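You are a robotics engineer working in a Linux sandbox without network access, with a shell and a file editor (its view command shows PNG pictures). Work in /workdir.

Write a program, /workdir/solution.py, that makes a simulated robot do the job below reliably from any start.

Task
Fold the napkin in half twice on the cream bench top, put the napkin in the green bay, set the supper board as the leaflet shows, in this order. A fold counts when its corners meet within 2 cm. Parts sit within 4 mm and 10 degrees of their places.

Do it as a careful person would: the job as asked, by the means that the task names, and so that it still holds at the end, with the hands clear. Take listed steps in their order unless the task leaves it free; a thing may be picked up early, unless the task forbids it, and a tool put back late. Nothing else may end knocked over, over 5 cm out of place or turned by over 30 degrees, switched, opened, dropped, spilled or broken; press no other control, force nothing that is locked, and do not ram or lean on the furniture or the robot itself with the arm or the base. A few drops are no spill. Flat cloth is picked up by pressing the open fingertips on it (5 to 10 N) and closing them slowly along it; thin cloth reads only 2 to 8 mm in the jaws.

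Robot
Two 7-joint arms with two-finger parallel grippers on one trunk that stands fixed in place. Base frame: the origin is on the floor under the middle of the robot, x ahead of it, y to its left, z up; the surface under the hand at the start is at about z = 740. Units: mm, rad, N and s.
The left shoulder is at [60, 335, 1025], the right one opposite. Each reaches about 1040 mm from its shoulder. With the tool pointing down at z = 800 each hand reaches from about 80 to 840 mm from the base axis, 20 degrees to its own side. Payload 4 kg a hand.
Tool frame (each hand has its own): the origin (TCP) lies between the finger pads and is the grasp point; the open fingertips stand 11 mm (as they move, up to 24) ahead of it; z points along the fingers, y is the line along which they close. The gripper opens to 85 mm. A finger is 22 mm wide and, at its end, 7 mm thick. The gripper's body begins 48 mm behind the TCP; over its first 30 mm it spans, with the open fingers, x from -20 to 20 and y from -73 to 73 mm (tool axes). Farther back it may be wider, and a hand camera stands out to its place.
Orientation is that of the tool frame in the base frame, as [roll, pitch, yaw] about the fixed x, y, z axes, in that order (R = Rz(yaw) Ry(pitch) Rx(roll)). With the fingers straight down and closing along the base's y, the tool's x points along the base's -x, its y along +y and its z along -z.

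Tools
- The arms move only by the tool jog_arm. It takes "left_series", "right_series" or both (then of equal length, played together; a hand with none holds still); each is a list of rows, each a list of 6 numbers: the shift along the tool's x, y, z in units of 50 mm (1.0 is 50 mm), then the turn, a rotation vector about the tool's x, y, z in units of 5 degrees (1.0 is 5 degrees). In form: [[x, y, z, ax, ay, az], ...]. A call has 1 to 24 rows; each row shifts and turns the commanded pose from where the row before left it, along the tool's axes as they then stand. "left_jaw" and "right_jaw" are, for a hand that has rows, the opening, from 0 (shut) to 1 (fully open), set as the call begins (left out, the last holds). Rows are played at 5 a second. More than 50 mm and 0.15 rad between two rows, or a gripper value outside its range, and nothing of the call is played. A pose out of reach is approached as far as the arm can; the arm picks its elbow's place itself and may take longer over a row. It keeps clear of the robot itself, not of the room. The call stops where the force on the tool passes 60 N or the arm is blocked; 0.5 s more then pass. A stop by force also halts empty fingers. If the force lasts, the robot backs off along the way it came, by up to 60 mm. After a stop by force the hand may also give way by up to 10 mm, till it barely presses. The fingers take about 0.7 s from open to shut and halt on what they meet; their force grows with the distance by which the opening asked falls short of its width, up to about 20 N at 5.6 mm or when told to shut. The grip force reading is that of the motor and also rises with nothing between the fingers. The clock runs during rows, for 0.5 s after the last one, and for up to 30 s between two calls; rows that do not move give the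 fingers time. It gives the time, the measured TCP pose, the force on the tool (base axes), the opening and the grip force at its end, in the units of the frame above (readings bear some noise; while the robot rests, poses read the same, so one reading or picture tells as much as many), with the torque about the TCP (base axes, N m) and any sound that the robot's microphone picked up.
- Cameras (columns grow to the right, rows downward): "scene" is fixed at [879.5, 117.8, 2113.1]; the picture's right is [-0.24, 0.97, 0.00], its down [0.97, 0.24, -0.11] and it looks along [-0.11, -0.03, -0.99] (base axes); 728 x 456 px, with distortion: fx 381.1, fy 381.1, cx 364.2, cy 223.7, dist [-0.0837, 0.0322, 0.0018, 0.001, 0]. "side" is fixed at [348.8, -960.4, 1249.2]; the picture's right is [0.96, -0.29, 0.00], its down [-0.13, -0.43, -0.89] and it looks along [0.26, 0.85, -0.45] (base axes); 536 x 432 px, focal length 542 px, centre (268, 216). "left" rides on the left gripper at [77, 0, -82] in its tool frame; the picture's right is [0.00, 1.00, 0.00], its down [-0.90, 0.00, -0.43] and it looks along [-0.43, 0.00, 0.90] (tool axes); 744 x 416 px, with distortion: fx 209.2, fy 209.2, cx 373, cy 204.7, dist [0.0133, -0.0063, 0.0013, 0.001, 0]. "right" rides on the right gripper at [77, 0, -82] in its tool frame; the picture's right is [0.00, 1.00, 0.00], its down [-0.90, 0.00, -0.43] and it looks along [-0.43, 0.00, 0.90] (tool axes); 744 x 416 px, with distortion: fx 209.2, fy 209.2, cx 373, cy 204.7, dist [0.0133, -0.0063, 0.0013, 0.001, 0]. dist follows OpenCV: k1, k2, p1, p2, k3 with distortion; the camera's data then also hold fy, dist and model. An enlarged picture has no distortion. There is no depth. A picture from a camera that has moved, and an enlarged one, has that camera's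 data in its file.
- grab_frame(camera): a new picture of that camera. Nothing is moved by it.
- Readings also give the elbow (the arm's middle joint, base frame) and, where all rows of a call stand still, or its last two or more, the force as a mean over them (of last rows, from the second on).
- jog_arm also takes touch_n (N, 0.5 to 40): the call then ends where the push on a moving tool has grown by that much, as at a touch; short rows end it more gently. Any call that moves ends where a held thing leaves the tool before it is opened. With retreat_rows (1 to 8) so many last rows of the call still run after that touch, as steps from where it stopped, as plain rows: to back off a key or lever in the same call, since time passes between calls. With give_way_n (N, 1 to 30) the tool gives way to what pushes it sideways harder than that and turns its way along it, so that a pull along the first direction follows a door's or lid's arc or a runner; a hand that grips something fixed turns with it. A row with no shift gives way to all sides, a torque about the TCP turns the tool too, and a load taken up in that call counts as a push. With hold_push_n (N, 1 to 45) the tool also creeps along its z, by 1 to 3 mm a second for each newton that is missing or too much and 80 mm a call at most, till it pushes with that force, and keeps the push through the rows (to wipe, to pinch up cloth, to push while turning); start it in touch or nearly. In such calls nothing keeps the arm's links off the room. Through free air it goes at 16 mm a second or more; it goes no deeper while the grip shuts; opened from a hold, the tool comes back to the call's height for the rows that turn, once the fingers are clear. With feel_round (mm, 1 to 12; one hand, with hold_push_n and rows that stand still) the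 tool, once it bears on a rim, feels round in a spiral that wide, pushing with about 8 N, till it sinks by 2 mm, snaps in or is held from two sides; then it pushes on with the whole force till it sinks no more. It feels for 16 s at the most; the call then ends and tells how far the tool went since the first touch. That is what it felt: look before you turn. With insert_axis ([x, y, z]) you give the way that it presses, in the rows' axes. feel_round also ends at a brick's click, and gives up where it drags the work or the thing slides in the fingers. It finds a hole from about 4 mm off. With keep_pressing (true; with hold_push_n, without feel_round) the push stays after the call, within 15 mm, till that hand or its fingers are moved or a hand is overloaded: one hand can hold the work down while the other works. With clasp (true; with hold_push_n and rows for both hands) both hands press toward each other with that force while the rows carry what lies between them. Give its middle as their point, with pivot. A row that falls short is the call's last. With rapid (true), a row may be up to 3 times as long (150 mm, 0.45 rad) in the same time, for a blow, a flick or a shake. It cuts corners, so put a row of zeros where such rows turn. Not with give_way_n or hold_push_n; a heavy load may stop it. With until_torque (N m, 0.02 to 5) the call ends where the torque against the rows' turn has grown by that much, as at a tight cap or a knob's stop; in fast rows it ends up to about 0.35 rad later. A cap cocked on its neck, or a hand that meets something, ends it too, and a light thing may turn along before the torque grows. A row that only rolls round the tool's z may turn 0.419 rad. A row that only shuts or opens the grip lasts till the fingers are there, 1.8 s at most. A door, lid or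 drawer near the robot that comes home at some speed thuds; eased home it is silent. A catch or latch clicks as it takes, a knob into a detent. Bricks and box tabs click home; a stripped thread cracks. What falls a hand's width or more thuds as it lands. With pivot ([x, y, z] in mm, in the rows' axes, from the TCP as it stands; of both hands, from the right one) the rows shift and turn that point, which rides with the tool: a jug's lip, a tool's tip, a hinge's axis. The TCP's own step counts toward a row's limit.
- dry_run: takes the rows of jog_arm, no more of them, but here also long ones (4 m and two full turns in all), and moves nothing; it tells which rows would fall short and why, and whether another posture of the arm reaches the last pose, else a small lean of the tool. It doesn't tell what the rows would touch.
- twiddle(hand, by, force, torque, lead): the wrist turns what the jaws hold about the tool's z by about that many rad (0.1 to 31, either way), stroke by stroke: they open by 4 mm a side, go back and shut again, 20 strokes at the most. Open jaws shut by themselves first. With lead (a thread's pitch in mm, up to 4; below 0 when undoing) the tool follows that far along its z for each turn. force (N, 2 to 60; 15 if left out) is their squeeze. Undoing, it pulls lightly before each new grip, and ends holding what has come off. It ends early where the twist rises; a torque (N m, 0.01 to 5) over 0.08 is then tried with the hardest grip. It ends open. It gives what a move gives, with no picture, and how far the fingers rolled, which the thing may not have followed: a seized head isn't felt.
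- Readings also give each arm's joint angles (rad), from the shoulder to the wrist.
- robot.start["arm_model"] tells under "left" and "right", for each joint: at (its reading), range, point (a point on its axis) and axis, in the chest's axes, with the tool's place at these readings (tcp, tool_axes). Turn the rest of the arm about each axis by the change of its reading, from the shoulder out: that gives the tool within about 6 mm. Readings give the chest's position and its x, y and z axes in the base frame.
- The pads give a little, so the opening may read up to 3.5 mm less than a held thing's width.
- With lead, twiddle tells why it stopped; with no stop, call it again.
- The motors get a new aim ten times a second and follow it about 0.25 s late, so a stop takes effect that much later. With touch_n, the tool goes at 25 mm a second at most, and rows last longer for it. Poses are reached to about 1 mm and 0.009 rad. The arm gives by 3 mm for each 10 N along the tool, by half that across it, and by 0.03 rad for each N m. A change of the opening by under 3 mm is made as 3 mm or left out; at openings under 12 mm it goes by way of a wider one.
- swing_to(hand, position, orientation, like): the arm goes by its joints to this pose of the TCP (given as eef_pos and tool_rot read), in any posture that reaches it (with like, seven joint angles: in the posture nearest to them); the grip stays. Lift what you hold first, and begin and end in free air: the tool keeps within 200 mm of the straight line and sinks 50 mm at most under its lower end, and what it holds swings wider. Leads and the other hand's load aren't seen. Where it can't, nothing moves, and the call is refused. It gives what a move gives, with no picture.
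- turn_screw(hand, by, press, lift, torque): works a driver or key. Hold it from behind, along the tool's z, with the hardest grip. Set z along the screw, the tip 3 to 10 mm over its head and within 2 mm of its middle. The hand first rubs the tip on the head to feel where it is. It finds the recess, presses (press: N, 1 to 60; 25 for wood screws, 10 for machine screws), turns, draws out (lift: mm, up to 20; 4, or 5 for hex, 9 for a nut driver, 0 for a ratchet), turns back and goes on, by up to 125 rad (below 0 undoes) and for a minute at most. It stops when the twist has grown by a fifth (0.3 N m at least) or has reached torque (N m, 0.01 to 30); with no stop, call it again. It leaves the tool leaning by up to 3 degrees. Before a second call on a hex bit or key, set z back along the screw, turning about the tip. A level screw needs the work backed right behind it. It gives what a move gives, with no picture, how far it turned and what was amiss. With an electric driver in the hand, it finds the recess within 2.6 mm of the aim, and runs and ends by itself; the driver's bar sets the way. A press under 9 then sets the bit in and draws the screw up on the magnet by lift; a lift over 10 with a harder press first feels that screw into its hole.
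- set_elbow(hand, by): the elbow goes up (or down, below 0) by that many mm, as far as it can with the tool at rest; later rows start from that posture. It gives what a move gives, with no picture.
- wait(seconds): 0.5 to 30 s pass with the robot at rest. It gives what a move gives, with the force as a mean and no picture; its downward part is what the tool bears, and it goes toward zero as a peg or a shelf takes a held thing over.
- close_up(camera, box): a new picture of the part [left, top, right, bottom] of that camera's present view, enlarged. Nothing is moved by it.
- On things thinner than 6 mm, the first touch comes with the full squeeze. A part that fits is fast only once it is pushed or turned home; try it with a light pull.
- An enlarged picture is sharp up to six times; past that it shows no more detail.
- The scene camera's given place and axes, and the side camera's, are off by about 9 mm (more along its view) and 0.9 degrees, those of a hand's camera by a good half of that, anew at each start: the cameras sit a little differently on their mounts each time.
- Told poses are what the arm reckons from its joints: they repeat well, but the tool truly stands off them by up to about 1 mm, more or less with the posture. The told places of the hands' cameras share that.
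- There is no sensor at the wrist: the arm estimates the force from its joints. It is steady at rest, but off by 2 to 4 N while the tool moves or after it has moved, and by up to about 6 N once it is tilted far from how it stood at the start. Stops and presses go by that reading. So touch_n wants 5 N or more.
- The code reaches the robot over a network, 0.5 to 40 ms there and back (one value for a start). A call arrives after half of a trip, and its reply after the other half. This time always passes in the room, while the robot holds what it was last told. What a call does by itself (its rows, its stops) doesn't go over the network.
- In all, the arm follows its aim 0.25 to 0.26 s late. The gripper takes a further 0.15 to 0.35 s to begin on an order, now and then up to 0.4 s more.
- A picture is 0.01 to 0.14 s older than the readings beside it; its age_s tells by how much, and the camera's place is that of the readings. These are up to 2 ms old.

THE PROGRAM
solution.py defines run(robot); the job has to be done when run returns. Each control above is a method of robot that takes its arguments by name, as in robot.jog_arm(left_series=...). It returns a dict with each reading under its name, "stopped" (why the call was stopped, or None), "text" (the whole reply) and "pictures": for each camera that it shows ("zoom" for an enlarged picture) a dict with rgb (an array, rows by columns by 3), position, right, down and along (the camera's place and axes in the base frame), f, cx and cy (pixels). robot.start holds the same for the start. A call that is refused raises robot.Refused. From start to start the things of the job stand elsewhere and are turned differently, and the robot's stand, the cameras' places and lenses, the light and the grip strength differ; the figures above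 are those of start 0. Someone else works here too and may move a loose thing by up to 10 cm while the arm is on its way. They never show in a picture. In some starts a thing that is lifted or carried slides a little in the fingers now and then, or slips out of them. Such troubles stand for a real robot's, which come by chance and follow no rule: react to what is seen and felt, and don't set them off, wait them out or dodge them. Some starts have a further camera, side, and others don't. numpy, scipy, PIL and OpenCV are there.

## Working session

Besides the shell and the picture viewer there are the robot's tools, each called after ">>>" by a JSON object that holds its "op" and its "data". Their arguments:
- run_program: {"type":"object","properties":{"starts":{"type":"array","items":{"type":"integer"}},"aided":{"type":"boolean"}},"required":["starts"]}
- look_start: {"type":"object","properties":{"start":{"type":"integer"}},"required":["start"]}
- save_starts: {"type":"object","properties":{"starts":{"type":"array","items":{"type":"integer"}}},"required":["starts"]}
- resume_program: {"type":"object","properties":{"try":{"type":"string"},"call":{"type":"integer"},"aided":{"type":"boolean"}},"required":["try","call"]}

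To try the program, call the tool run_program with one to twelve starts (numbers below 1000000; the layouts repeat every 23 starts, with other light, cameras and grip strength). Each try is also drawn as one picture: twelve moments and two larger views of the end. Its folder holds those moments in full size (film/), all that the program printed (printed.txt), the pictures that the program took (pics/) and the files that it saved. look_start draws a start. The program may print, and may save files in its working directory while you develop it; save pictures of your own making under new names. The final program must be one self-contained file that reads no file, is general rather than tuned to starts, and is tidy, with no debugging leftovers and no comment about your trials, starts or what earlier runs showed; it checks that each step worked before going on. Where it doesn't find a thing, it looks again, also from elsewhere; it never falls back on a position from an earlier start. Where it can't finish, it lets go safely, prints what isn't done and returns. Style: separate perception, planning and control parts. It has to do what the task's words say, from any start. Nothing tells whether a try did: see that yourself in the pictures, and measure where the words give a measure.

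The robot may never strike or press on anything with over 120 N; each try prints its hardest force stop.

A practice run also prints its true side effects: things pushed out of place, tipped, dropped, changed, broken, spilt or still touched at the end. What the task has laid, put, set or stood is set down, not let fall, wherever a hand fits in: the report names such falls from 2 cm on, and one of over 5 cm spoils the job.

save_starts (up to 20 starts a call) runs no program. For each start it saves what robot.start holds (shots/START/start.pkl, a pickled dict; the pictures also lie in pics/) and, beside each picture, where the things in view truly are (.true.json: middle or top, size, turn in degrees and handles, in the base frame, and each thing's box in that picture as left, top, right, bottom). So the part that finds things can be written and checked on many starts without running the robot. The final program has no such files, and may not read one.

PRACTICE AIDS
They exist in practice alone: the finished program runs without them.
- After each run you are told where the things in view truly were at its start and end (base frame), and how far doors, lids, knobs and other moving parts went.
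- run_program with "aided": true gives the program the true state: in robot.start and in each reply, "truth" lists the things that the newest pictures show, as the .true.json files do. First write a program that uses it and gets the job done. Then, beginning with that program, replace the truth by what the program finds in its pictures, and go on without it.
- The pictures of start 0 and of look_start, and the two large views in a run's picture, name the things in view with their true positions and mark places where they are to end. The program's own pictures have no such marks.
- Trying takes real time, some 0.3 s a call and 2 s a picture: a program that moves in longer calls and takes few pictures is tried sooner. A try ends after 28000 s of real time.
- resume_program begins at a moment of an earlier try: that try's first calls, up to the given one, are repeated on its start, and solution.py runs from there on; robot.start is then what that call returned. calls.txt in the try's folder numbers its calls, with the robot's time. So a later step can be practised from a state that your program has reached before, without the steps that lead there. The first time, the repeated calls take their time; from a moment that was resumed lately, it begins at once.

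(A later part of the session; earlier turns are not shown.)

```bash
cd /workdir && cat src/1_geometry.py src/2_things.py src/7_control.py
```

```text
"""Folds a napkin twice, lays it in the green bay and sets the supper board.

Parts of this file: geometry, knowledge of the things, perception, planning, control, the job.
Lengths are in mm and angles in rad. Heights named z count from the floor, others from the bench.
"""
from contextlib import suppress
from dataclasses import dataclass, replace
from itertools import permutations, product

import cv2
import numpy as np
from scipy.optimize import least_squares
from scipy.spatial.transform import Rotation

# ======================================================================================
# Geometry
# ======================================================================================

TOP = 740.0
UP = np.array([0.0, 0.0, 1.0])
HANDS = ("left", "right")
SIDES = (1, -1)     # the sign of y on each hand's side


class Failure(Exception):
    """A step could not be done."""


class Unfolded(Failure):
    """The napkin has lost its folds."""


class Unseen(Failure):
    """A thing does not show where it was looked for."""


def other(hand):
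    return HANDS[1 - HANDS.index(hand)]


def rot(vector):
    return Rotation.from_rotvec(vector).as_matrix()


def rotvec(matrix):
    return Rotation.from_matrix(matrix).as_rotvec()


def spin(angle):
    return rot(UP * angle)


def norm(vector):
    return float(np.linalg.norm(vector))


def unit(vector):
    return np.asarray(vector, float) / max(norm(vector), 1e-9)


def wrap(angle, period=2 * np.pi):
    return (angle + period / 2) % period - period / 2


def bearing(vector):
    vector = np.asarray(vector, float)
    return np.arctan2(vector[..., 1], vector[..., 0])


def toward(angle):
    return np.stack([np.cos(angle), np.sin(angle), 0.0 * angle], -1)


def flat(vector):
    return np.array([vector[0], vector[1], 0.0])


def above(point, height=0.0):
    """The point at this height over the bench top."""
    return np.array([point[0], point[1], TOP + height])


@dataclass
class Pose:
    """A place and a set of axes (as columns)."""
    p: np.ndarray
    R: np.ndarray

    @staticmethod
    def level(point, yaw, height=0.0):
        return Pose(above(point, height), spin(yaw))

    @property
    def yaw(self):
        return bearing(self.R[:, 0])

    def out(self, local):
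        return np.asarray(local, float) @ self.R.T + self.p

    def into(self, points):
        return (np.asarray(points, float) - self.p) @ self.R

    def __matmul__(self, other):
        return Pose(self.out(other.p), self.R @ other.R)

    def inverse(self):
        return Pose(-self.p @ self.R, self.R.T)

    def moved(self, shift):
        return Pose(self.p + shift, self.R)

    def raised(self, height):
        return self.moved(UP * height)

    def turned(self, angle):
        return Pose(self.p, self.R @ spin(angle))

    def along(self, x, y=0.0, z=0.0):
        return Pose(self.out([x, y, z]), self.R)

    def blend(self, other, share):
        return Pose(self.p + share * (other.p - self.p),
                    self.R @ rot(share * rotvec(self.R.T @ other.R)))


def lathe(profile, count=48):
    """Points on a solid of revolution about z, from its (radius, height) profile."""
    angle = np.linspace(0, 2 * np.pi, count, endpoint=False)
    return np.vstack([np.c_[r * np.cos(angle), r * np.sin(angle), np.full(count, h)]
                      for r, h in profile])


# ======================================================================================
# Knowledge of the things
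# ======================================================================================

BENCH_SIZE = (700.0, 1200.0)
BENCH_COLOUR = (0.09, 0.13)

SIDE = 314.0        # of the napkin
CELL = SIDE / 8     # between its white lines
HEM = 37.0          # from the last of them to its edge
HALF_FOLDED = 150.5     # from a fold to the edges that meet
STRIP = (HALF_FOLDED, 308.0)
SQUARE = (HALF_FOLDED, HALF_FOLDED)
DIAGONAL = SIDE * np.sqrt(2)
SQUARE_DIAGONAL = HALF_FOLDED * np.sqrt(2)
INSET = 33.0        # how far within a corner it is pinched

# The board's x runs from the bay to the seats, its y away from the carrot's slot.
BOARD_HALF = (205.0, 108.0)
DECK = 12.0
RIM = 4.0
BAY_MIDDLE = (-100.0, 0.0, DECK)
BAY_HALF = 96.5
BAY_WALL = 26.0
SEAT_RINGS = ((50, 68, 24.3), (160, 68, 23.3), (105, 35, 16.8), (50, -12, 23.3), (160, -12, 23.3))
SLOT = (105, -78, 60.0, 15.5)
SOCKET_FLOOR = 18.0
SOCKET_TOP = 34.0


@dataclass(frozen=True, eq=False)
class Kind:
    """A sort of loose part. Its frame stands on the surface under it, with z up."""
    name: str
    colour: str
    pieces: tuple               # convex sets of points whose outlines show; the first has the colour
    radius: float
    height: float
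    grip_width: float = 0.0
    grip_height: float = 0.0    # how far down the fingertips go
    fill: tuple = (0.7, 1.0)    # least and greatest share of the first piece that has the colour
    gap: float = 3.0            # how far apart the scraps of that colour lie
    proof: float = 0.45         # the share of its outlines that a picture has to bear out
    period: float = 0.0         # the turn after which it looks the same; 0 if any turn will do
    star: tuple = ()            # radius, height and bearing of a point of its stars


def turned(*profiles):
    return tuple(lathe(profile) for profile in profiles)


def carrot_points():
    """The carrot on its side, pointing along x, about the middle of its length."""
    points = lathe(((7.0, -54.5), (13.0, -47.5), (6.1, 49.0), (2.6, 54.5)))
    return points[:, [2, 0, 1]] @ rot([0, 0.072, 0]).T + [0, 0, 9.3]


CLEMENTINE = Kind("clementine", "orange",
                  turned([(24 * np.cos(t), 19.3 + 21.3 * np.sin(t)) for t in np.linspace(-1.2, 1.3, 21)]),
                  24.5, 40, 49, 11, proof=0.3)
PIE = Kind("mince pie", "filling", turned([(20.6, 22.7)], [(27, 18), (27.3, 19.7), (26.3, 20.4)]),
           27.5, 23, 55, 8, fill=(0.25, 0.8), gap=7, period=2 * np.pi / 5, star=(14.5, 23, np.pi / 2))
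CARROT = Kind("carrot", "orange", (carrot_points(),), 13, 26, 21, 4, period=2 * np.pi)
HOLDER = Kind("candle holder", "gold",
              turned([(22.2, 0.5), (22.2, 4.8), (11.8, 33.8)], [(11.8, 33.8)], [(8.2, 33.8)],
                     [(11.8, 17.7), (11.8, 33.8)]),
              22.5, SOCKET_TOP, 24, 14, fill=(0.5, 1.0), proof=0.25)
CANDLE = Kind("candle", "green", turned([(7.8, 0.3), (7.8, 45.6), (3.2, 51.6)]), 8, 58, 16, 25, proof=0.25)
RING = Kind("candle ring", "red", turned([(15.7, 0), (15.7, 8.8)], [(8.6, 8.8)]),
            16, 9, 32, 1.5, fill=(0.25, 0.88), gap=9, period=np.pi / 3, star=(12.3, 9, 0))
BOTTLE = Kind("milk bottle", "red",
              turned([(15.2, 81.5), (15.2, 90.7), (14.2, 91.7)], [(23.3, 0), (23.3, 55.6)]),
              23.5, 92, 31, 74, fill=(0.88, 1.0))
REST = Kind("candle rest", "brown", turned([(20, 0), (20, 16)], [(8.5, 16)]), 20, 16, fill=(0.6, 1.0))
KINDS = (CLEMENTINE, PIE, CARROT, HOLDER, CANDLE, RING, BOTTLE, REST)


@dataclass(frozen=True, eq=False)
class Step:
    """A part and where it goes, in the board's frame."""
    kind: Kind
    seat: tuple
    sink: float = RIM       # how deep it sinks into its seat
    play: float = 1.5       # how far to try to each side if it meets the rim
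    stacked: bool = False   # whether it goes on the part before it
    turn: float = 0.0

    def pose(self, board):
        return board @ Pose(np.array(self.seat, float), spin(self.turn))


LEAFLET = (Step(CLEMENTINE, (105, 35, DECK)),
           Step(PIE, (50, -12, DECK)),
           Step(PIE, (160, -12, DECK)),
           Step(CARROT, (105, -78, DECK), play=0),
           Step(HOLDER, (160, 68, DECK)),
           Step(CANDLE, (160, 68, DECK + SOCKET_FLOOR), SOCKET_TOP - SOCKET_FLOOR, 0.8, True),
           Step(RING, (160, 68, DECK + SOCKET_TOP), SOCKET_FLOOR + CANDLE.height - SOCKET_TOP, 0.9, True),
           Step(BOTTLE, (50, 68, DECK)))


@dataclass(eq=False)
class Part:
    kind: Kind
    pose: Pose
    support: float = 0.0    # the share of its outlines that the picture bears out


def same_spot(part, second):
    return norm(flat(part.pose.p - second.pose.p)) < 0.8 * (part.kind.radius + second.kind.radius)


def footprint(kind):
    """Points round the underside of a part."""
    return kind.pieces[0][::6] if kind is CARROT else lathe(((kind.radius, 0),), 12)


def closing_steps(kind):
    """The openings by which the fingers close on a part; a pie takes only a slow, light squeeze."""
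    return (58.0, 54.5, 51.2, 48.0) if kind is PIE else (kind.grip_width - 10,)


def squeezed(kind, axis, width):
    """The shape of a part between fingers that close along this axis: a pie gives, the others don't."""
    give = max(0.0, 1 - (width + 1.5) / kind.grip_width) if kind is PIE else 0.0
    return replace(kind, pieces=tuple(piece - give * np.outer(piece @ axis, axis) for piece in kind.pieces))


# ======================================================================================
# Control
# ======================================================================================

STILL = [[0.0] * 6]
TOUCH = 5.0


class Rig:
    """The robot's arms and cameras."""

    def __init__(self, robot):
        self.robot = robot
        self.reading = start = robot.start
        self.arms = {hand: Arm(start["arm_model"][hand], np.array(start["chest position"])) for hand in HANDS}
        self.mounts = {camera: np.zeros(6) for camera in start["pictures"]}
        self.tints = {camera: np.zeros(2) for camera in start["pictures"]}
        self.lenses = {camera: View(picture, np.zeros(6), (0, 0)) for camera, picture in start["pictures"].items()}
        self.cameras = {hand: self.pose(hand).inverse() @ self.lenses[hand].told for hand in HANDS}

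    def pose(self, hand):
        return Pose(np.array(self.reading[hand + "_eef_pos"], float),
                    Rotation.from_euler("xyz", self.reading[hand + "_tool_rot"]).as_matrix())

    def width(self, hand):
        return self.reading[hand + "_width"]

    def holds(self, *hands):
        """Whether there is cloth between the shut fingers of all these hands."""
        return all(self.width(hand) > 0.6 for hand in hands)

    def look(self, camera, points=None):
        """An enlarged view that holds these points, or the whole view."""
        lens = self.lenses[camera]
        size = np.array(lens.rgb.shape[1::-1])
        low, high = np.zeros(2), size
        if points is not None:
            if camera in HANDS:
                lens.told = self.pose(camera) @ self.cameras[camera]
            lens.remount(self.mounts[camera])
            pixels = np.clip(lens.project(np.reshape(points, (-1, 3))), 0, size)
            half = size / 2 * np.clip(np.max(np.ptp(pixels, axis=0) / size), 1 / 6, 1)
            middle = np.clip((pixels.min(0) + pixels.max(0)) / 2, half, size - half)
            low, high = middle - half, middle + half
        return self.enlarge(camera, (*low, *high))

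    def enlarge(self, camera, box):
        reply = self.robot.close_up(camera=camera, box=[int(round(value)) for value in box])
        return View(reply["pictures"]["zoom"], self.mounts[camera], self.tints[camera])

    def play(self, rows, opening=None, **options):
        """Plays the rows of each hand. Returns why they were stopped, or None."""
        for first in range(0, len(next(iter(rows.values()))), 24):
            series = {hand + "_series": rows[hand][first:first + 24] for hand in rows}
            if opening is not None:
                series.update({hand + "_jaw": float(np.clip(opening / OPENING, 0, 1)) for hand in rows})
            self.reading = self.robot.jog_arm(**series, **options)
            if self.reading["stopped"]:
                break
        return self.reading["stopped"]

    def follow(self, ways, step=45.0, turn=0.145, opening=None, **options):
        """Takes the hands through their lists of poses, in step with each other."""
        now = {hand: self.pose(hand) for hand in ways}
        rows = {hand: [] for hand in ways}
        for goals in zip(*ways.values()):
            legs = {hand: (goal.p - now[hand].p, rotvec(now[hand].R.T @ goal.R)) for hand, goal in zip(ways, goals)}
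            count = int(np.ceil(max(max(norm(shift) / step, norm(twist) / turn) for shift, twist in legs.values()) - 1e-4))
            for hand, (shift, twist) in legs.items():
                for index in range(count):
                    axes = now[hand].R @ rot(twist * index / count)
                    rows[hand].append((np.r_[shift @ axes / 50, twist / np.radians(5)] / count).tolist())
            now = dict(zip(ways, goals))
        return self.play({hand: rows[hand] or STILL for hand in rows}, opening, **options)

    def move(self, hand, *poses, **options):
        return self.follow({hand: poses}, **options)

    def way(self, hand, goal, start=None):
        return self.arms[hand].way(start or self.pose(hand), goal, self.reading[hand + "_joint angles"][6])

    def travel(self, hand, goal, clear=140.0, **options):
        """Goes to a pose by way of at least this height over the bench."""
        start, arm = self.pose(hand), self.arms[hand]
        if norm(flat(goal.p - start.p)) < 25 and norm(rotvec(start.R.T @ goal.R)) < 0.2:
            return self.move(hand, goal, **options)
        ends = [pose.raised(max(0.0, TOP + clear - pose.p[2])) for pose in (start, goal)]
        stop = self.move(hand, ends[0], *self.way(hand, ends[1], ends[0]), goal, **options)
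        if stop or (arm.reaches(goal) and norm(self.pose(hand).p - goal.p) > 15):
            self.move(hand, self.pose(hand).raised(30))
            stop = self.move(hand, *self.way(hand, ends[1]), goal)
        return stop

    def settle(self, hand, goal, **options):
        """Goes to a pose nearby and corrects till the tool is there."""
        for _ in range(3):
            self.move(hand, goal, **options)
            if norm(self.pose(hand).p - goal.p) < 0.3:
                break

    def pause(self, hands, rows=1, opening=None, **options):
        return self.play({hand: STILL * rows for hand in hands}, opening, **options)

    def grip(self, hands, opening, **options):
        """Sends the fingers to an opening and waits till they have come to rest."""
        self.pause(hands, 4, opening, **options)
        for _ in range(8):
            before = [self.width(hand) for hand in hands]
            self.pause(hands, 2, **options)
            if np.allclose([self.width(hand) for hand in hands], before, atol=0.35):
                break

    def touch(self, hand, goal, slack, step=3.0):
        """Goes toward a pose till the tool meets something.

        The force reading can feign a touch, so one that comes more than `slack` early must repeat.
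        """
        for _ in range(4):
            before = self.pose(hand).p
            stopped = self.move(hand, goal, step=step, touch_n=TOUCH)
            here = self.pose(hand).p
            if not stopped or norm(here - goal.p) < slack or norm(here - before) < 0.8:
                break

    def downward(self, *hands):
        """Straight down, in the axes of these hands' tools as nearly as may be."""
        return unit(sum(-UP @ self.pose(hand).R for hand in hands)).tolist()

    def swing(self, hand, goal):
        """Goes to a pose in free air by the joints, into the arm's plainest posture. Returns whether that could be done."""
        try:
            self.reading = self.robot.swing_to(hand=hand, position=goal.p.tolist(), like=self.arms[hand].posture(goal),
                                               orientation=Rotation.from_matrix(goal.R).as_euler("xyz").tolist())
        except self.robot.Refused as refusal:
            DBG("   refused", hand, refusal)
        return self.is_at(hand, goal)

    def rest(self, *hands):
        """Takes hands out of the way, and out of any twisted posture."""
        for hand in hands:
            arm = self.arms[hand]
            goal = arm.rest_pose()
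            if norm(self.pose(hand).p - goal.p) > 20:
                self.travel(hand, goal, clear=250)
                angles = np.array(self.reading[hand + "_joint angles"])
                if angles[5] < 0:
                    self.swing(hand, arm.rest_pose(1.3))
                if angles[5] < 0 or np.abs(angles - arm.posture(goal)).max() > 1.7:
                    self.swing(hand, goal)
                    DBG("   twisted", hand, angles.round(2).tolist(), np.round(self.reading[hand + "_joint angles"], 2).tolist())

    def stand_down(self):
        """Sets down whatever the hands hold, and takes them out of the way."""
        for hand in HANDS:
            if self.holds(hand) and self.reading[hand + "_grasp_force"] > 2:
                pose = self.pose(hand)
                self.touch(hand, Pose(above(pose.p, 15), pose.R), 0, step=5)
                self.grip([hand], self.width(hand) + 2 * SPARE)
                self.move(hand, self.pose(hand).raised(120), step=20)
        self.rest(*HANDS)

    def view_from_above(self, hand, point, distance, half, turn=0.0, lean=0.44):
        """Takes the hand's camera over a point and returns a view of the square round it."""
        pose = self.arms[hand].vantage(self.cameras[hand], point, distance, turn, lean)
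        self.travel(hand, pose)
        self.pause([hand])
        return self.look(hand, point + lathe(((half, 0),), 8))

    def view_past_fingers(self, hand, point, distance):
        """Takes the hand's camera over a point and returns the part of its view that the fingers leave free."""
        self.travel(hand, self.arms[hand].vantage(self.cameras[hand], point, distance, lean=0.15, aim=0.3))
        self.pause([hand])
        lens = self.lenses[hand]
        bottom = lens.centre[1] + 0.16 * lens.f
        half = bottom / 2 * lens.rgb.shape[1] / lens.rgb.shape[0]
        return self.enlarge(hand, (lens.centre[0] - half, 0, lens.centre[0] + half, bottom))

    def hover(self, hand, goal, opening, clear=140.0):
        """Brings a hand to a pose in free air, in another posture of the arm if need be."""
        self.travel(hand, goal, clear, opening=opening)
        if not self.is_at(hand, goal):
            DBG("  short", hand, self.pose(hand).p - goal.p, np.round(self.reading[hand + "_joint angles"], 2).tolist())
            self.swing(hand, goal.raised(60))
            self.move(hand, goal)
        if not self.is_at(hand, goal):
            raise Failure("the napkin is out of reach")

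    def is_at(self, hand, goal):
        pose = self.pose(hand)
        return norm(pose.p - goal.p) < 8 and norm(rotvec(pose.R.T @ goal.R)) < 0.15

    def press(self, poses, opening, push):
        """Brings each hand's fingertips down on cloth, to about its pose. Returns the options that keep up the push."""
        for hand, pose in poses.items():
            self.hover(hand, pose.raised(60), opening)
        self.follow({hand: [pose.raised(20)] for hand, pose in poses.items()}, step=20)
        bias = np.mean([self.reading[hand + "_ft_force"][2] for hand in poses])
        for hand, pose in poses.items():
            self.touch(hand, pose.raised(-10), 20)
        hold = dict(hold_push_n=float(np.clip(push + bias / 2, 2, 35)), insert_axis=self.downward(*poses))
        self.pause(poses, 2 + int(push / 5), **hold)
        DBG("   press", bias, [(self.pose(h).p - p.p, self.reading[h + "_ft_force"], round(np.degrees(np.arccos(min(1, -p.R[2, 2]))))) for h, p in poses.items()])
        return hold

    def stroke(self, ways, opening, push):
        """Presses on cloth at each hand's first pose, slides it along through the others and lifts off."""
        hold = self.press({hand: poses[0] for hand, poses in ways.items()}, opening, push)
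        self.follow({hand: [pose.raised(self.pose(hand).p[2] - poses[0].p[2]) for pose in poses[1:]]
                     for hand, poses in ways.items()}, step=12, turn=0.1, **hold)
        self.follow({hand: [self.pose(hand).raised(70)] for hand in ways})

    def pinch(self, poses, opening, push):
        """Closes each hand's fingers along the cloth that they press on. Returns whether they all hold it."""
        hold = self.press(poses, opening, push)
        self.pause(poses, 2, 0, **hold)
        for _ in range(4):
            before = [self.width(hand) for hand in poses]
            self.pause(poses, 2, **hold)
            if np.allclose([self.width(hand) for hand in poses], before, atol=0.35):
                break
        self.follow({hand: [self.pose(hand).raised(5 + 0.3 * push)] for hand in poses}, step=6)
        DBG("  pinch", [(h, self.width(h), self.reading[h + "_grasp_force"]) for h in poses])
        return self.holds(*poses)

    def unpinch(self, hands, opening, push=3.0):
        """Sets each hand's pleat down and smooths it out as the fingers open."""
        for hand in hands:
            if abs(self.pose(hand).R[2, 1]) < 0.08:
                self.touch(hand, self.pose(hand).raised(-35), 30)
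                self.pause([hand], 3, opening, hold_push_n=push, insert_axis=self.downward(hand))
            else:
                self.move(hand, self.pose(hand).raised(-10))
                self.pause([hand], 3, 22)
        self.follow({hand: [self.pose(hand).raised(70)] for hand in hands}, step=20)
```

```bash
cd /workdir && cat src/6_planning_cloth.py
```

```text
# ---------------------------------------------------------------- the napkin: pulling and sliding it

OVERHANG = 110.0    # how far past the bench's end a corner may be drawn
LEG = 170.0         # the longest slide between two looks


def fingertips(point, axes, opening=0.0):
    """The tool's pose that puts the lowest part of its fingertips at a point."""
    low = np.clip(-axes[2, :2] / 0.05, -1, 1) * (0.9 * PAD, 5)
    return Pose(point - axes @ [*low, tip_length(opening)], axes)


class Room:
    """Where on the bench top there is room for the napkin."""

    def __init__(self, world):
        self.world, self.bench = world, world.bench

    def inside(self, points, aside=0.0):
        """How far points lie within the bench's edges; `aside` moves its two ends out."""
        return (np.divide(BENCH_SIZE, 2) + (0, aside) - np.abs(self.bench.into(points)[..., :2])).min(-1)

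    def free_side(self, near, margin=0.0):
        """The way to the end of the bench, near a point, that nothing stands on, and where along it that end begins."""
        columns, board = self.world.columns[1:], self.world.board
        way = self.bench.R[:, 1] * np.sign((near - board.p) @ self.bench.R[:, 1])
        return way, np.max(columns[:, :2] @ way[:2] + columns[:, 2], initial=board.p @ way + BOARD_HALF[0] + margin)

    def free_end(self, points, near, aside=0.0):
        """How far points lie within that end of the bench."""
        way, limit = self.free_side(near, 40)
        return np.minimum(points @ way - limit, self.inside(points, aside))


def least_lean(arm, points, sides, opening=0.0):
    """How much the tool must lean toward `sides` to put its fingertips at points; arrays broadcast."""
    leans = np.arange(0, 1.5, 0.025)
    offset = (points - arm.shoulder)[..., None, :]
    length = WRIST + tip_length(opening)
    stretch = np.sqrt((offset[..., 0] - length * np.sin(leans) * np.cos(sides)[..., None]) ** 2
                      + (offset[..., 1] - length * np.sin(leans) * np.sin(sides)[..., None]) ** 2
                      + (offset[..., 2] + length * np.cos(leans)) ** 2)
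    return np.where(stretch < REACH - 3, leans, 2.0).min(-1)


def held_pose(arm, held, point, axes):
    """The tool's pose with what it holds at a point, tilted as little as the arm's reach allows."""
    sides = arm.outward(point) + np.pi / 2 + np.radians(np.arange(-80, 81, 5))
    tilts = -(np.arange(0, 1.5, 0.02)[:, None, None] * toward(sides)).reshape(-1, 3)
    options = Rotation.from_rotvec(tilts).as_matrix() @ axes
    stretch = np.linalg.norm(point - options @ (held + (0, 0, WRIST)) - arm.shoulder, axis=1)
    best = options[np.argmin((tilts ** 2).sum(1) + np.maximum(stretch - REACH, 0))]
    return Pose(point - best @ held, best)


@dataclass
class Pull:
    """A pull on the napkin: the points that the fingers pass, and which way its corner points at each."""
    points: np.ndarray
    headings: np.ndarray

    def poses(self, arm, inward=0.0, height=22.0):
        """The tool's pose for the pinch, `inward` from the first point, and its poses on the way."""
        spot, turns = self.points[0], self.headings - self.headings[0]
        twists = turns - [wrap(arm.outward(point) - arm.outward(spot)) for point in self.points]

        def effort(offset):
            side = self.headings[0] + offset
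            twist = np.abs(wrap(side - arm.outward(spot)) + twists).max()
            return (least_lean(arm, spot, np.array(side)) + 0.4 * abs(wrap(offset, np.pi))
                    + 0.05 * twist + 2 * max(0.0, twist - 2.5))

        side = self.headings[0] + min(np.arange(16) * np.pi / 8, key=effort)
        grasp = spot - inward * toward(self.headings[0])
        pinch = fingertips(grasp, tool_axes(side, float(least_lean(arm, grasp, np.array(side)))))
        return pinch, [held_pose(arm, pinch.into(spot), point + UP * height, tool_axes(side + turn))
                       for point, turn in zip(self.points[1:], turns[1:])]


def plan_pull(arm, room, cloth, tip, worth, overhang=OVERHANG):
    """The score of the best pull on a tip, and that pull.

    The napkin is taken to follow like a trailer. `worth` rates pulls by how far they turn the napkin
    and how far they draw it out. It may pass the bench's ends by `overhang`.
    """
    start = tip.spot
    offsets, bends, breaks = (each.ravel() for each in np.meshgrid(
        np.radians(np.arange(-90, 91, 10)), np.linspace(-0.008, 0.008, 17), (0, 8, 16)))
    points, axles = np.tile(start, (len(bends), 1)), np.tile(above(cloth.middle), (len(bends), 1))
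    length = np.full(len(bends), norm(start - axles[0]))
    first, heading = bearing(start - axles[0]), tip.outward + offsets
    width = np.abs((cloth.outline - cloth.middle) @ toward(first + np.pi / 2)).max()
    tail = cloth.depth(cloth.middle, first)
    gain, alive = np.zeros(len(bends)), np.ones(len(bends), bool)
    trace, best = [(points, np.zeros(len(bends)))], (0.0, 0, 0)

    def margins(ahead):
        aside = np.cross(UP, ahead) * np.minimum(width + 0.15 * gain, max(width, 190))[:, None]
        body = np.stack([axles + aside, axles - aside, axles - ahead * tail, points + INSET * ahead, points], 1)
        return room.free_end(body, cloth.middle, overhang) + (15, 15, 15, -20, -50)

    slack = np.minimum(margins(toward(first + gain)), 0)
    for index in range(1, 33):
        heading = heading + 20 * bends * (index > breaks)
        points = points + 20 * toward(heading)
        reach = np.linalg.norm(points - axles, axis=1)
        ahead = (points - axles) / reach[:, None]
        alive &= reach > length - 25
        more = np.maximum(reach - length, 0)
        gain, length = gain + more, np.minimum(length + 0.4 * more, np.maximum(length, DIAGONAL / 2 - INSET))
        axles = points - ahead * np.minimum(reach, length)[:, None]
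        alive &= ((margins(ahead) > slack - 8).all(1) & (room.bench.into(points)[:, 0] < 200)
                  & (np.linalg.norm((points - arm.shoulder)[:, :2], axis=1) < REACH + 230))
        turns = trace[-1][1] + wrap(bearing(ahead) - first - trace[-1][1])
        trace.append((points, turns))
        scores = (worth(turns, gain) - 2 * index - 20 * np.abs(offsets) - 1000 * np.abs(bends)
                  - 0.4 * np.maximum(-room.inside(points), 0))
        scores[~alive | (np.abs(turns) > 2.7)] = -1
        best = max(best, (scores.max(), int(scores.argmax()), index))
    score, choice, count = best
    points, turns = (np.array([step[k][choice] for step in trace[:count + 1]]) for k in (0, 1))
    return score, Pull(points, tip.outward + turns)


def plan_opening(arm, room, cloth, last):
    """The pull that is likeliest to open the napkin further, or None. `last` is the pull before it, if any.

    One that ends away from the robot is preferred, for the hem that trails then faces the front edge.
    """
    tips = [tip for tip in cloth.tips() if room.inside(tip.spot, OVERHANG + 40) > 10]
    options = [(0.0, None)]
    for tip in tips[:6]:
        wanted = 2 * (DIAGONAL - cloth.depth(tip.p, tip.outward)) + 40

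        def worth(turns, gain):
            return np.minimum(gain, wanted) * (1 + 0.2 * np.cos(tip.outward + turns - room.bench.yaw))

        score, pull = plan_pull(arm, room, cloth, tip, worth, OVERHANG if last else -25)
        trust = 1.0 if tip.lattice > 0.55 else 0.7 if tip.true else 0.2
        fresh = last is None or norm(tip.spot - last.points[-1]) > 70
        options.append((score * trust * (1.0 if fresh else 0.25), pull))
    return max(options, key=lambda option: option[0])[1]


def plan_peel(arm, hem, opening):
    """The pinch on the top layer at a hem, and the tool poses that turn that layer back like a page."""
    spot, inward = above(hem.frame.out([25, 0, 0])), hem.frame.R[:, 0]
    side = arm.outward(spot) + wrap(hem.frame.yaw + np.pi / 2 - arm.outward(spot), np.pi)
    pinch = fingertips(spot, tool_axes(side, float(least_lean(arm, spot, np.array(side), opening))))
    stops = ((10, 40, 0), (55, 92, 0.1), (125, 110, 0.2), (190, 75, 0.3), (225, 24, 0.3))
    return pinch.raised(5), [held_pose(arm, pinch.into(spot), spot + run * inward + height * UP,
                                       rot(tilt * np.cross(inward, UP)) @ pinch.R) for run, height, tilt in stops]


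def shove_poses(arm, frames, opening):
    """Tool poses that press on the cloth and take it along through these frames."""
    points = np.array([frame.p for frame in frames])
    turns = np.unwrap([frame.yaw for frame in frames])
    options = [arm.outward(points.mean(0)) + offset + turns - turns.mean() for offset in np.radians([0, 20, -20, 40, -40])]
    sides = min(options, key=lambda each: least_lean(arm, points, each, opening).max())
    lean = least_lean(arm, points, sides, opening).max()
    return [fingertips(point, tool_axes(side, lean), opening) for point, side in zip(points, sides)]


def between(*frames):
    """Frames at short steps along the way through these."""
    return [frames[0]] + [first.blend(second, share) for first, second in zip(frames, frames[1:]) for share in np.arange(1, 6) / 5]


def strain(arm, points):
    """The lean that it takes an arm to press on the farthest of these points."""
    return float(least_lean(arm, points, arm.outward(points)).max())


def distances(hem, goal):
    """How far a hem's corners are from their places, if it is to lie in a frame."""
    return np.linalg.norm(hem.corners() - hem.at(goal).corners(), axis=1)


def plan_slide(arms, hem, goal):
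    """One slide that takes a whole hem toward a frame.

    Returns the frames that each pressing hand goes through, and the hem as it should then lie. Both
    hands slide a corner each if they reach; else one draws a corner, and the other corner trails.
    """
    aim = hem.frame.blend(goal, min(1.0, LEG / max(distances(hem, goal).max(), 1.0)))
    depths = np.where(aim.into(hem.corners())[:, 0] < -4, 125, 48)      # cloth can be pulled, but not pushed
    ways = {hand: [frame.along(depth, side * (hem.half - 25 + 0.6 * index)) for index, frame in enumerate(between(hem.frame, aim))]
            for hand, side, depth in zip(HANDS, SIDES, depths)}
    if (max(strain(arms[hand], np.array([frame.p for frame in way])) for hand, way in ways.items()) < 0.75
            and abs(wrap(hem.frame.yaw - goal.yaw)) < 1.2):
        return ways, hem.at(aim)
    corners, goals, options = hem.corners(), hem.at(goal.along(55)).corners(), []
    for hand, index, turn, length in product(HANDS, (0, 1), np.radians(np.arange(-30, 111, 10)), np.arange(50, LEG + 1, 30)):
        side, ends = SIDES[index], corners.copy()
        shift = length * toward(hem.frame.yaw + side * (np.pi / 2 + turn))
        for _ in range(8):
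            ends[index] += shift / 8
            ends[1 - index] = ends[index] + 2 * hem.half * unit(ends[1 - index] - ends[index])
        start, after = hem.frame.along(35, side * (hem.half - 30)), Hem.between(*ends)
        end = after.frame.along(35, side * (hem.half - 30))
        cost = (np.linalg.norm(ends - goals, axis=1).sum() + 300 * max(0.0, strain(arms[hand], np.array([start.p, end.p])) - 0.4)
                + 5 * np.maximum(30 - goal.into(ends)[:, 0], 0).sum() + 5 * np.maximum(np.abs(goal.into(ends)[:, 1]) - np.maximum(
                    np.abs(goal.into(corners)[:, 1]), hem.half), 0).sum())
        options.append((cost, {hand: between(start, end)}, after))
    return min(options, key=lambda option: option[0])[1:]


# ---------------------------------------------------------------- the napkin: holding it by both faces

LIP = 21.0          # how far a hem is made to hang over the bench's front edge
APEX = 33.0         # and the corner of the folded napkin
NEAREST = 295.0     # the nearest that the wrist should come to the shoulder
PLATE = ((50.0, 0.0), (118.0, 455.0))   # middle and half sizes of the plate that the arms stand on, level with the bench

# Stops of the lower fingertip: x from the front edge, height, and the opening. It comes in under the drooping
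# hem and swings that up, then stays put as the fingers close. It never slides inward, or the cloth would buckle.
JAWS = 64.0
DEPTH = 17.0        # how far within a hem the fingertips end
BENEATH = ((-14, -36, JAWS), (-4, -33, JAWS))
CLOSING = ((-3, -5, JAWS), (-3, -4, 46), (-3, -3, 29), (-3, -1, 14), (-3, 1, 0))
# Stops of the shut fingertips: x from the front edge, height, and the tilt that is wished for.
HANGING = ((0, 50, 0.3), (-10, 150, 0.5), (-30, 325, 1.2))
LAYING = ((-30, 235, 1.2), (50, 230, 1.2), (130, 195, 1.0), (220, 160, 0.75), (205, 130, 0.7), (150, 115, 0.7), (100, 75, 0.7))
RAISING = ((150, 130, 0.7), (130, 240, 0.8), (50, 325, 1.0), (-30, 325, 1.2))
# The same, with x from where the fingertips end.
LANDING = ((18, 42, 0.7), (3, 28, 0.7), (6, 18, 0.7))
LEAVING = ((-36, 32, 0.7), (-50, 130, 0.7))
BEDDING = ((220, 260, 0.8), (220, 195, 0.8), (185, 172, 0.8), (135, 148, 0.8), (85, 112, 0.8), (38, 65, 0.9), (10, 34, 0.9), (0, 22, 0.9))
QUITTING = ((-32, 48, 0.9), (-45, 130, 0.9))


@dataclass
class Clamp:
    """A hand's hold on both faces of the cloth, in a level frame whose x axis points into the cloth.

    The fingers stand at `y`, swung about their closing line. They tilt about the frame's y axis alone.
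    """
    hand: str
    arm: Arm
    y: float
    swing: float
    tilt: float     # as it takes hold

    @property
    def back(self):
        """How far the middle of the fingertips stays behind a stop's x, so that their corner does."""
        return 3 + PAD * abs(np.sin(self.swing))

    def under(self, frame, x, height, opening):
        """The tool's pose with the foremost corner of its lower fingertip at a stop."""
        shut = self.pose(frame, x + 3, height)
        return shut.along(0, np.sign(shut.R[2, 1]) * opening / 2, tip_length(0) - tip_length(opening))

    def entry(self, frame):
        """The tool's poses from over the front edge down past the hem. It comes in the way that it points."""
        low = self.under(frame, *BENEATH[0])
        back = low.moved(-28 / np.cos(self.swing) * toward(frame.yaw + self.swing))
        return [self.pose(frame, 10, 190, self.tilt + 0.25), back.raised(90), back, low]

    def scoop(self, frame, hold):
        """The tool's poses that swing the hem up. The finger rubs to and fro, so that no layer sticks on it."""
        first, last = np.array(BENEATH[1]), np.array(CLOSING[0])
        return [self.under(frame.blend(hold, share).along(0, aside), *first + share * (last - first))
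                for share, aside in zip(np.linspace(0, 1, 9), (0, 6, -6, 6, -6, 6, -6, 6, 0))]

    def pose(self, frame, x, height, tilt=None):
        inner = -SIDES[HANDS.index(self.hand)]
        axes = (frame.R @ rot([0, self.tilt if tilt is None else tilt, 0]) @ spin(self.swing)
                @ np.array([[0, 0, 1], [inner, 0, 0], [0, inner, 0]]))
        return Pose(frame.out([x - self.back, self.y, height]) - tip_length(0) * axes[:, 2], axes)

    def tilts(self, frame, stops):
        """The tilts nearest to those wished for that the arm reaches with its gripper off the surface, and their cost."""
        x, height, wish = np.array(stops, float).T[..., None]
        tilts, length = np.arange(0.1, 1.35, 0.025), WRIST + tip_length(0)
        ahead, down = np.cos(self.swing) * np.cos(tilts), np.cos(self.swing) * np.sin(tilts)
        shoulder = frame.into(self.arm.shoulder)
        stretch = np.sqrt((x - self.back - length * ahead - shoulder[0]) ** 2 + (height + length * down - shoulder[2]) ** 2
                          + (self.y - length * np.sin(self.swing) - shoulder[1]) ** 2)
        sunk = 68 * np.cos(tilts) - 72 * down - height + 4
        costs = 0.3 * np.abs(tilts - wish) + 0.05 * outside(stretch, NEAREST, REACH - 5) + 0.5 * np.maximum(sunk, 0)
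        return tilts[costs.argmin(1)], costs.min(1).sum()

    def poses(self, frame, stops):
        return [self.pose(frame, x, height, tilt) for (x, height, _), tilt in zip(stops, self.tilts(frame, stops)[0])]

    def width(self):
        """How far the hand's camera stands out toward the other hand."""
        return 100 * np.cos(self.swing) - 96 * abs(np.sin(self.swing))


def outside(values, low, high):
    return np.maximum(np.maximum(low - values, values - high), 0)


def taking_cost(arms, room, clamp, frame):
    """How awkward it is to take hold at the front edge: for the arm's reach, the robot's body and what stands beside the bench."""
    wrist = lathe([(46, z) for z in range(-120, -361, -40)], 8)
    poses = clamp.entry(frame)
    points = np.vstack([pose.out(np.vstack([gripper_points(JAWS), wrist])) for pose in poses[2:]])
    plate = np.maximum((np.abs(points[:, :2] - PLATE[0]) - PLATE[1]).max(1), points[:, 2] - TOP)
    bases = [np.linalg.norm((points - arm.shoulder)[:, :2], axis=1).min() - 50 for arm in arms.values()]
    beside = np.maximum(BENCH_SIZE[1] / 2 - np.abs(room.bench.into(points)[:, 1]), points[:, 2] - TOP)
    stretch = np.array([clamp.arm.stretch(pose) for pose in poses])
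    return (0.1 * outside(np.array([plate.min(), beside.min(), *bases]), 18, np.inf).sum()
            + 0.05 * outside(stretch, NEAREST - 15, REACH).sum() + 1.2 * (clamp.tilt - 0.25) + 0.6 * clamp.swing ** 2)


def clamp_options(arms, room, frame, hand, reach):
    """The ways for a hand to take hold of cloth that ends so far to its side of a frame, each with its cost."""
    side = SIDES[HANDS.index(hand)]
    for swing, tilt in product(np.arange(0.1, 1.01, 0.1), (0.25, 0.4, 0.55, 0.7)):
        clamp = Clamp(hand, arms[hand], side * max(reach - 15 - 12 * swing, 0), -side * swing, tilt)
        yield taking_cost(arms, room, clamp, frame), clamp


def hold_frame(hem, front):
    """The frame, in place of one on the front edge, in which the fingers close on a hem that hangs over it."""
    x, y, _ = front.into(hem.corners()).T
    return Hem.between(*front.out(np.c_[np.minimum(x + DEPTH + 3, 0), y, np.zeros(2)])).frame


def plan_clamps(arms, room, frame, half):
    """The cost of folding from a hem that overhangs the front edge at a frame, and each hand's hold for that."""
    stops = HANGING + LAYING + tuple((x + 45, height, tilt) for x, height, tilt in LANDING)
    options = [[(cost + clamp.tilts(frame, stops)[1], clamp) for cost, clamp in clamp_options(arms, room, frame, hand, half)]
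               for hand in HANDS]
    return min(((left[0] + right[0] + 0.1 * max(0.0, 18 + left[1].width() + right[1].width() - left[1].y + right[1].y),
                 (left[1], right[1])) for left, right in product(*options)), key=lambda option: option[0])


def stations(room, front, near, half):
    """The frames on the front edge, at the bench's free end, with this much room to each side."""
    way, limit = room.free_side(near)
    first = limit - front.p @ way + half + 22
    last = (room.bench.p - front.p) @ way + BENCH_SIZE[1] / 2 - half
    return [front.moved(way * shift) for shift in np.arange(first, max(last, first + 1), 20)]


def plan_station(arms, room, front, near, half):
    """The frame on the front edge from which a hem of this half length is best folded."""
    frames = stations(room, front, near, half)
    costs = [plan_clamps(arms, room, frame, half)[0] + max(0.0, 0.3 - 0.2 * index) + norm(frame.p - near) / 1500
             for index, frame in enumerate(frames)]
    DBG("  station", half, front.into(frames[np.argmin(costs)].p)[1].round(), np.round(costs, 1).tolist())
    return frames[np.argmin(costs)]


@dataclass
class Delivery:
    """How the folded napkin goes to the bay. Both frames are where its open corner is held, with x along its diagonal."""
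    clamp: Clamp
    station: Pose
    bed: Pose

    def way(self, station):
        """The tool's poses from the front edge to over the bay."""
        top = BEDDING[0][1] + DECK
        start, end = station.along(30), self.bed.along(BEDDING[0][0], 0, -DECK)
        carry = [pose for frame in between(start, end)[:-1] for pose in self.clamp.poses(frame, [(0, top, 0.8)])]
        return self.clamp.poses(station, HANGING[:2]) + carry + self.clamp.poses(self.bed, BEDDING[:1])


def plan_delivery(arms, room, front, near):
    """The hand, the hold and the diagonal of the bay by which the folded napkin is best laid there."""
    world, options = room.world, []
    bay = Pose.level(world.board.out(BAY_MIDDLE), world.board.yaw, DECK)
    beds = [bay.turned(np.pi / 4 + turn * np.pi / 2).along(APEX - SQUARE_DIAGONAL / 2 + 3) for turn in range(4)]
    for hand, station in product(HANDS, stations(room, front, near, SQUARE_DIAGONAL / 2 + 15)[::2]):
        for cost, clamp in clamp_options(arms, room, station, hand, 0):
            cost += clamp.tilts(station, HANGING[:2] + ((30, 272, 0.8),))[1] + norm(station.p - near) / 1500
            options += [(cost + clamp.tilts(bed, BEDDING + QUITTING)[1] + 0.2 * abs(wrap(bed.yaw - front.yaw)) ** 2,
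                         Delivery(clamp, station, bed)) for bed in beds]

    def crowding(plan):
        """Grows as the gripper comes near a part in the end, or the arm has to pan far on the way."""
        points = np.vstack([pose.out(gripper_points(16)[24:]) for pose in plan.clamp.poses(plan.bed, BEDDING[-1:] + QUITTING[:1])])
        pans = [plan.clamp.arm.outward(pose.out([0, 0, -WRIST])) for pose in plan.way(plan.station)]
        return 0.1 * max(0.0, 10 - world.clearance(points)) + max(0.0, np.ptp(np.unwrap(pans)) - 1.2)

    options.sort(key=lambda option: option[0])
    cost, plan = min(((cost + crowding(plan), plan) for hand in HANDS
                      for cost, plan in [option for option in options if option[1].clamp.hand == hand][:200]), key=lambda option: option[0])
    DBG("  delivery", plan.clamp.hand, round(cost, 2), "crowd", round(crowding(plan), 2), round(plan.clamp.swing, 1), plan.clamp.tilt, front.into(plan.station.p)[1].round(), round(np.degrees(wrap(plan.bed.yaw - front.yaw))), np.round(plan.clamp.tilts(plan.bed, BEDDING)[0], 2).tolist())
    return plan
```

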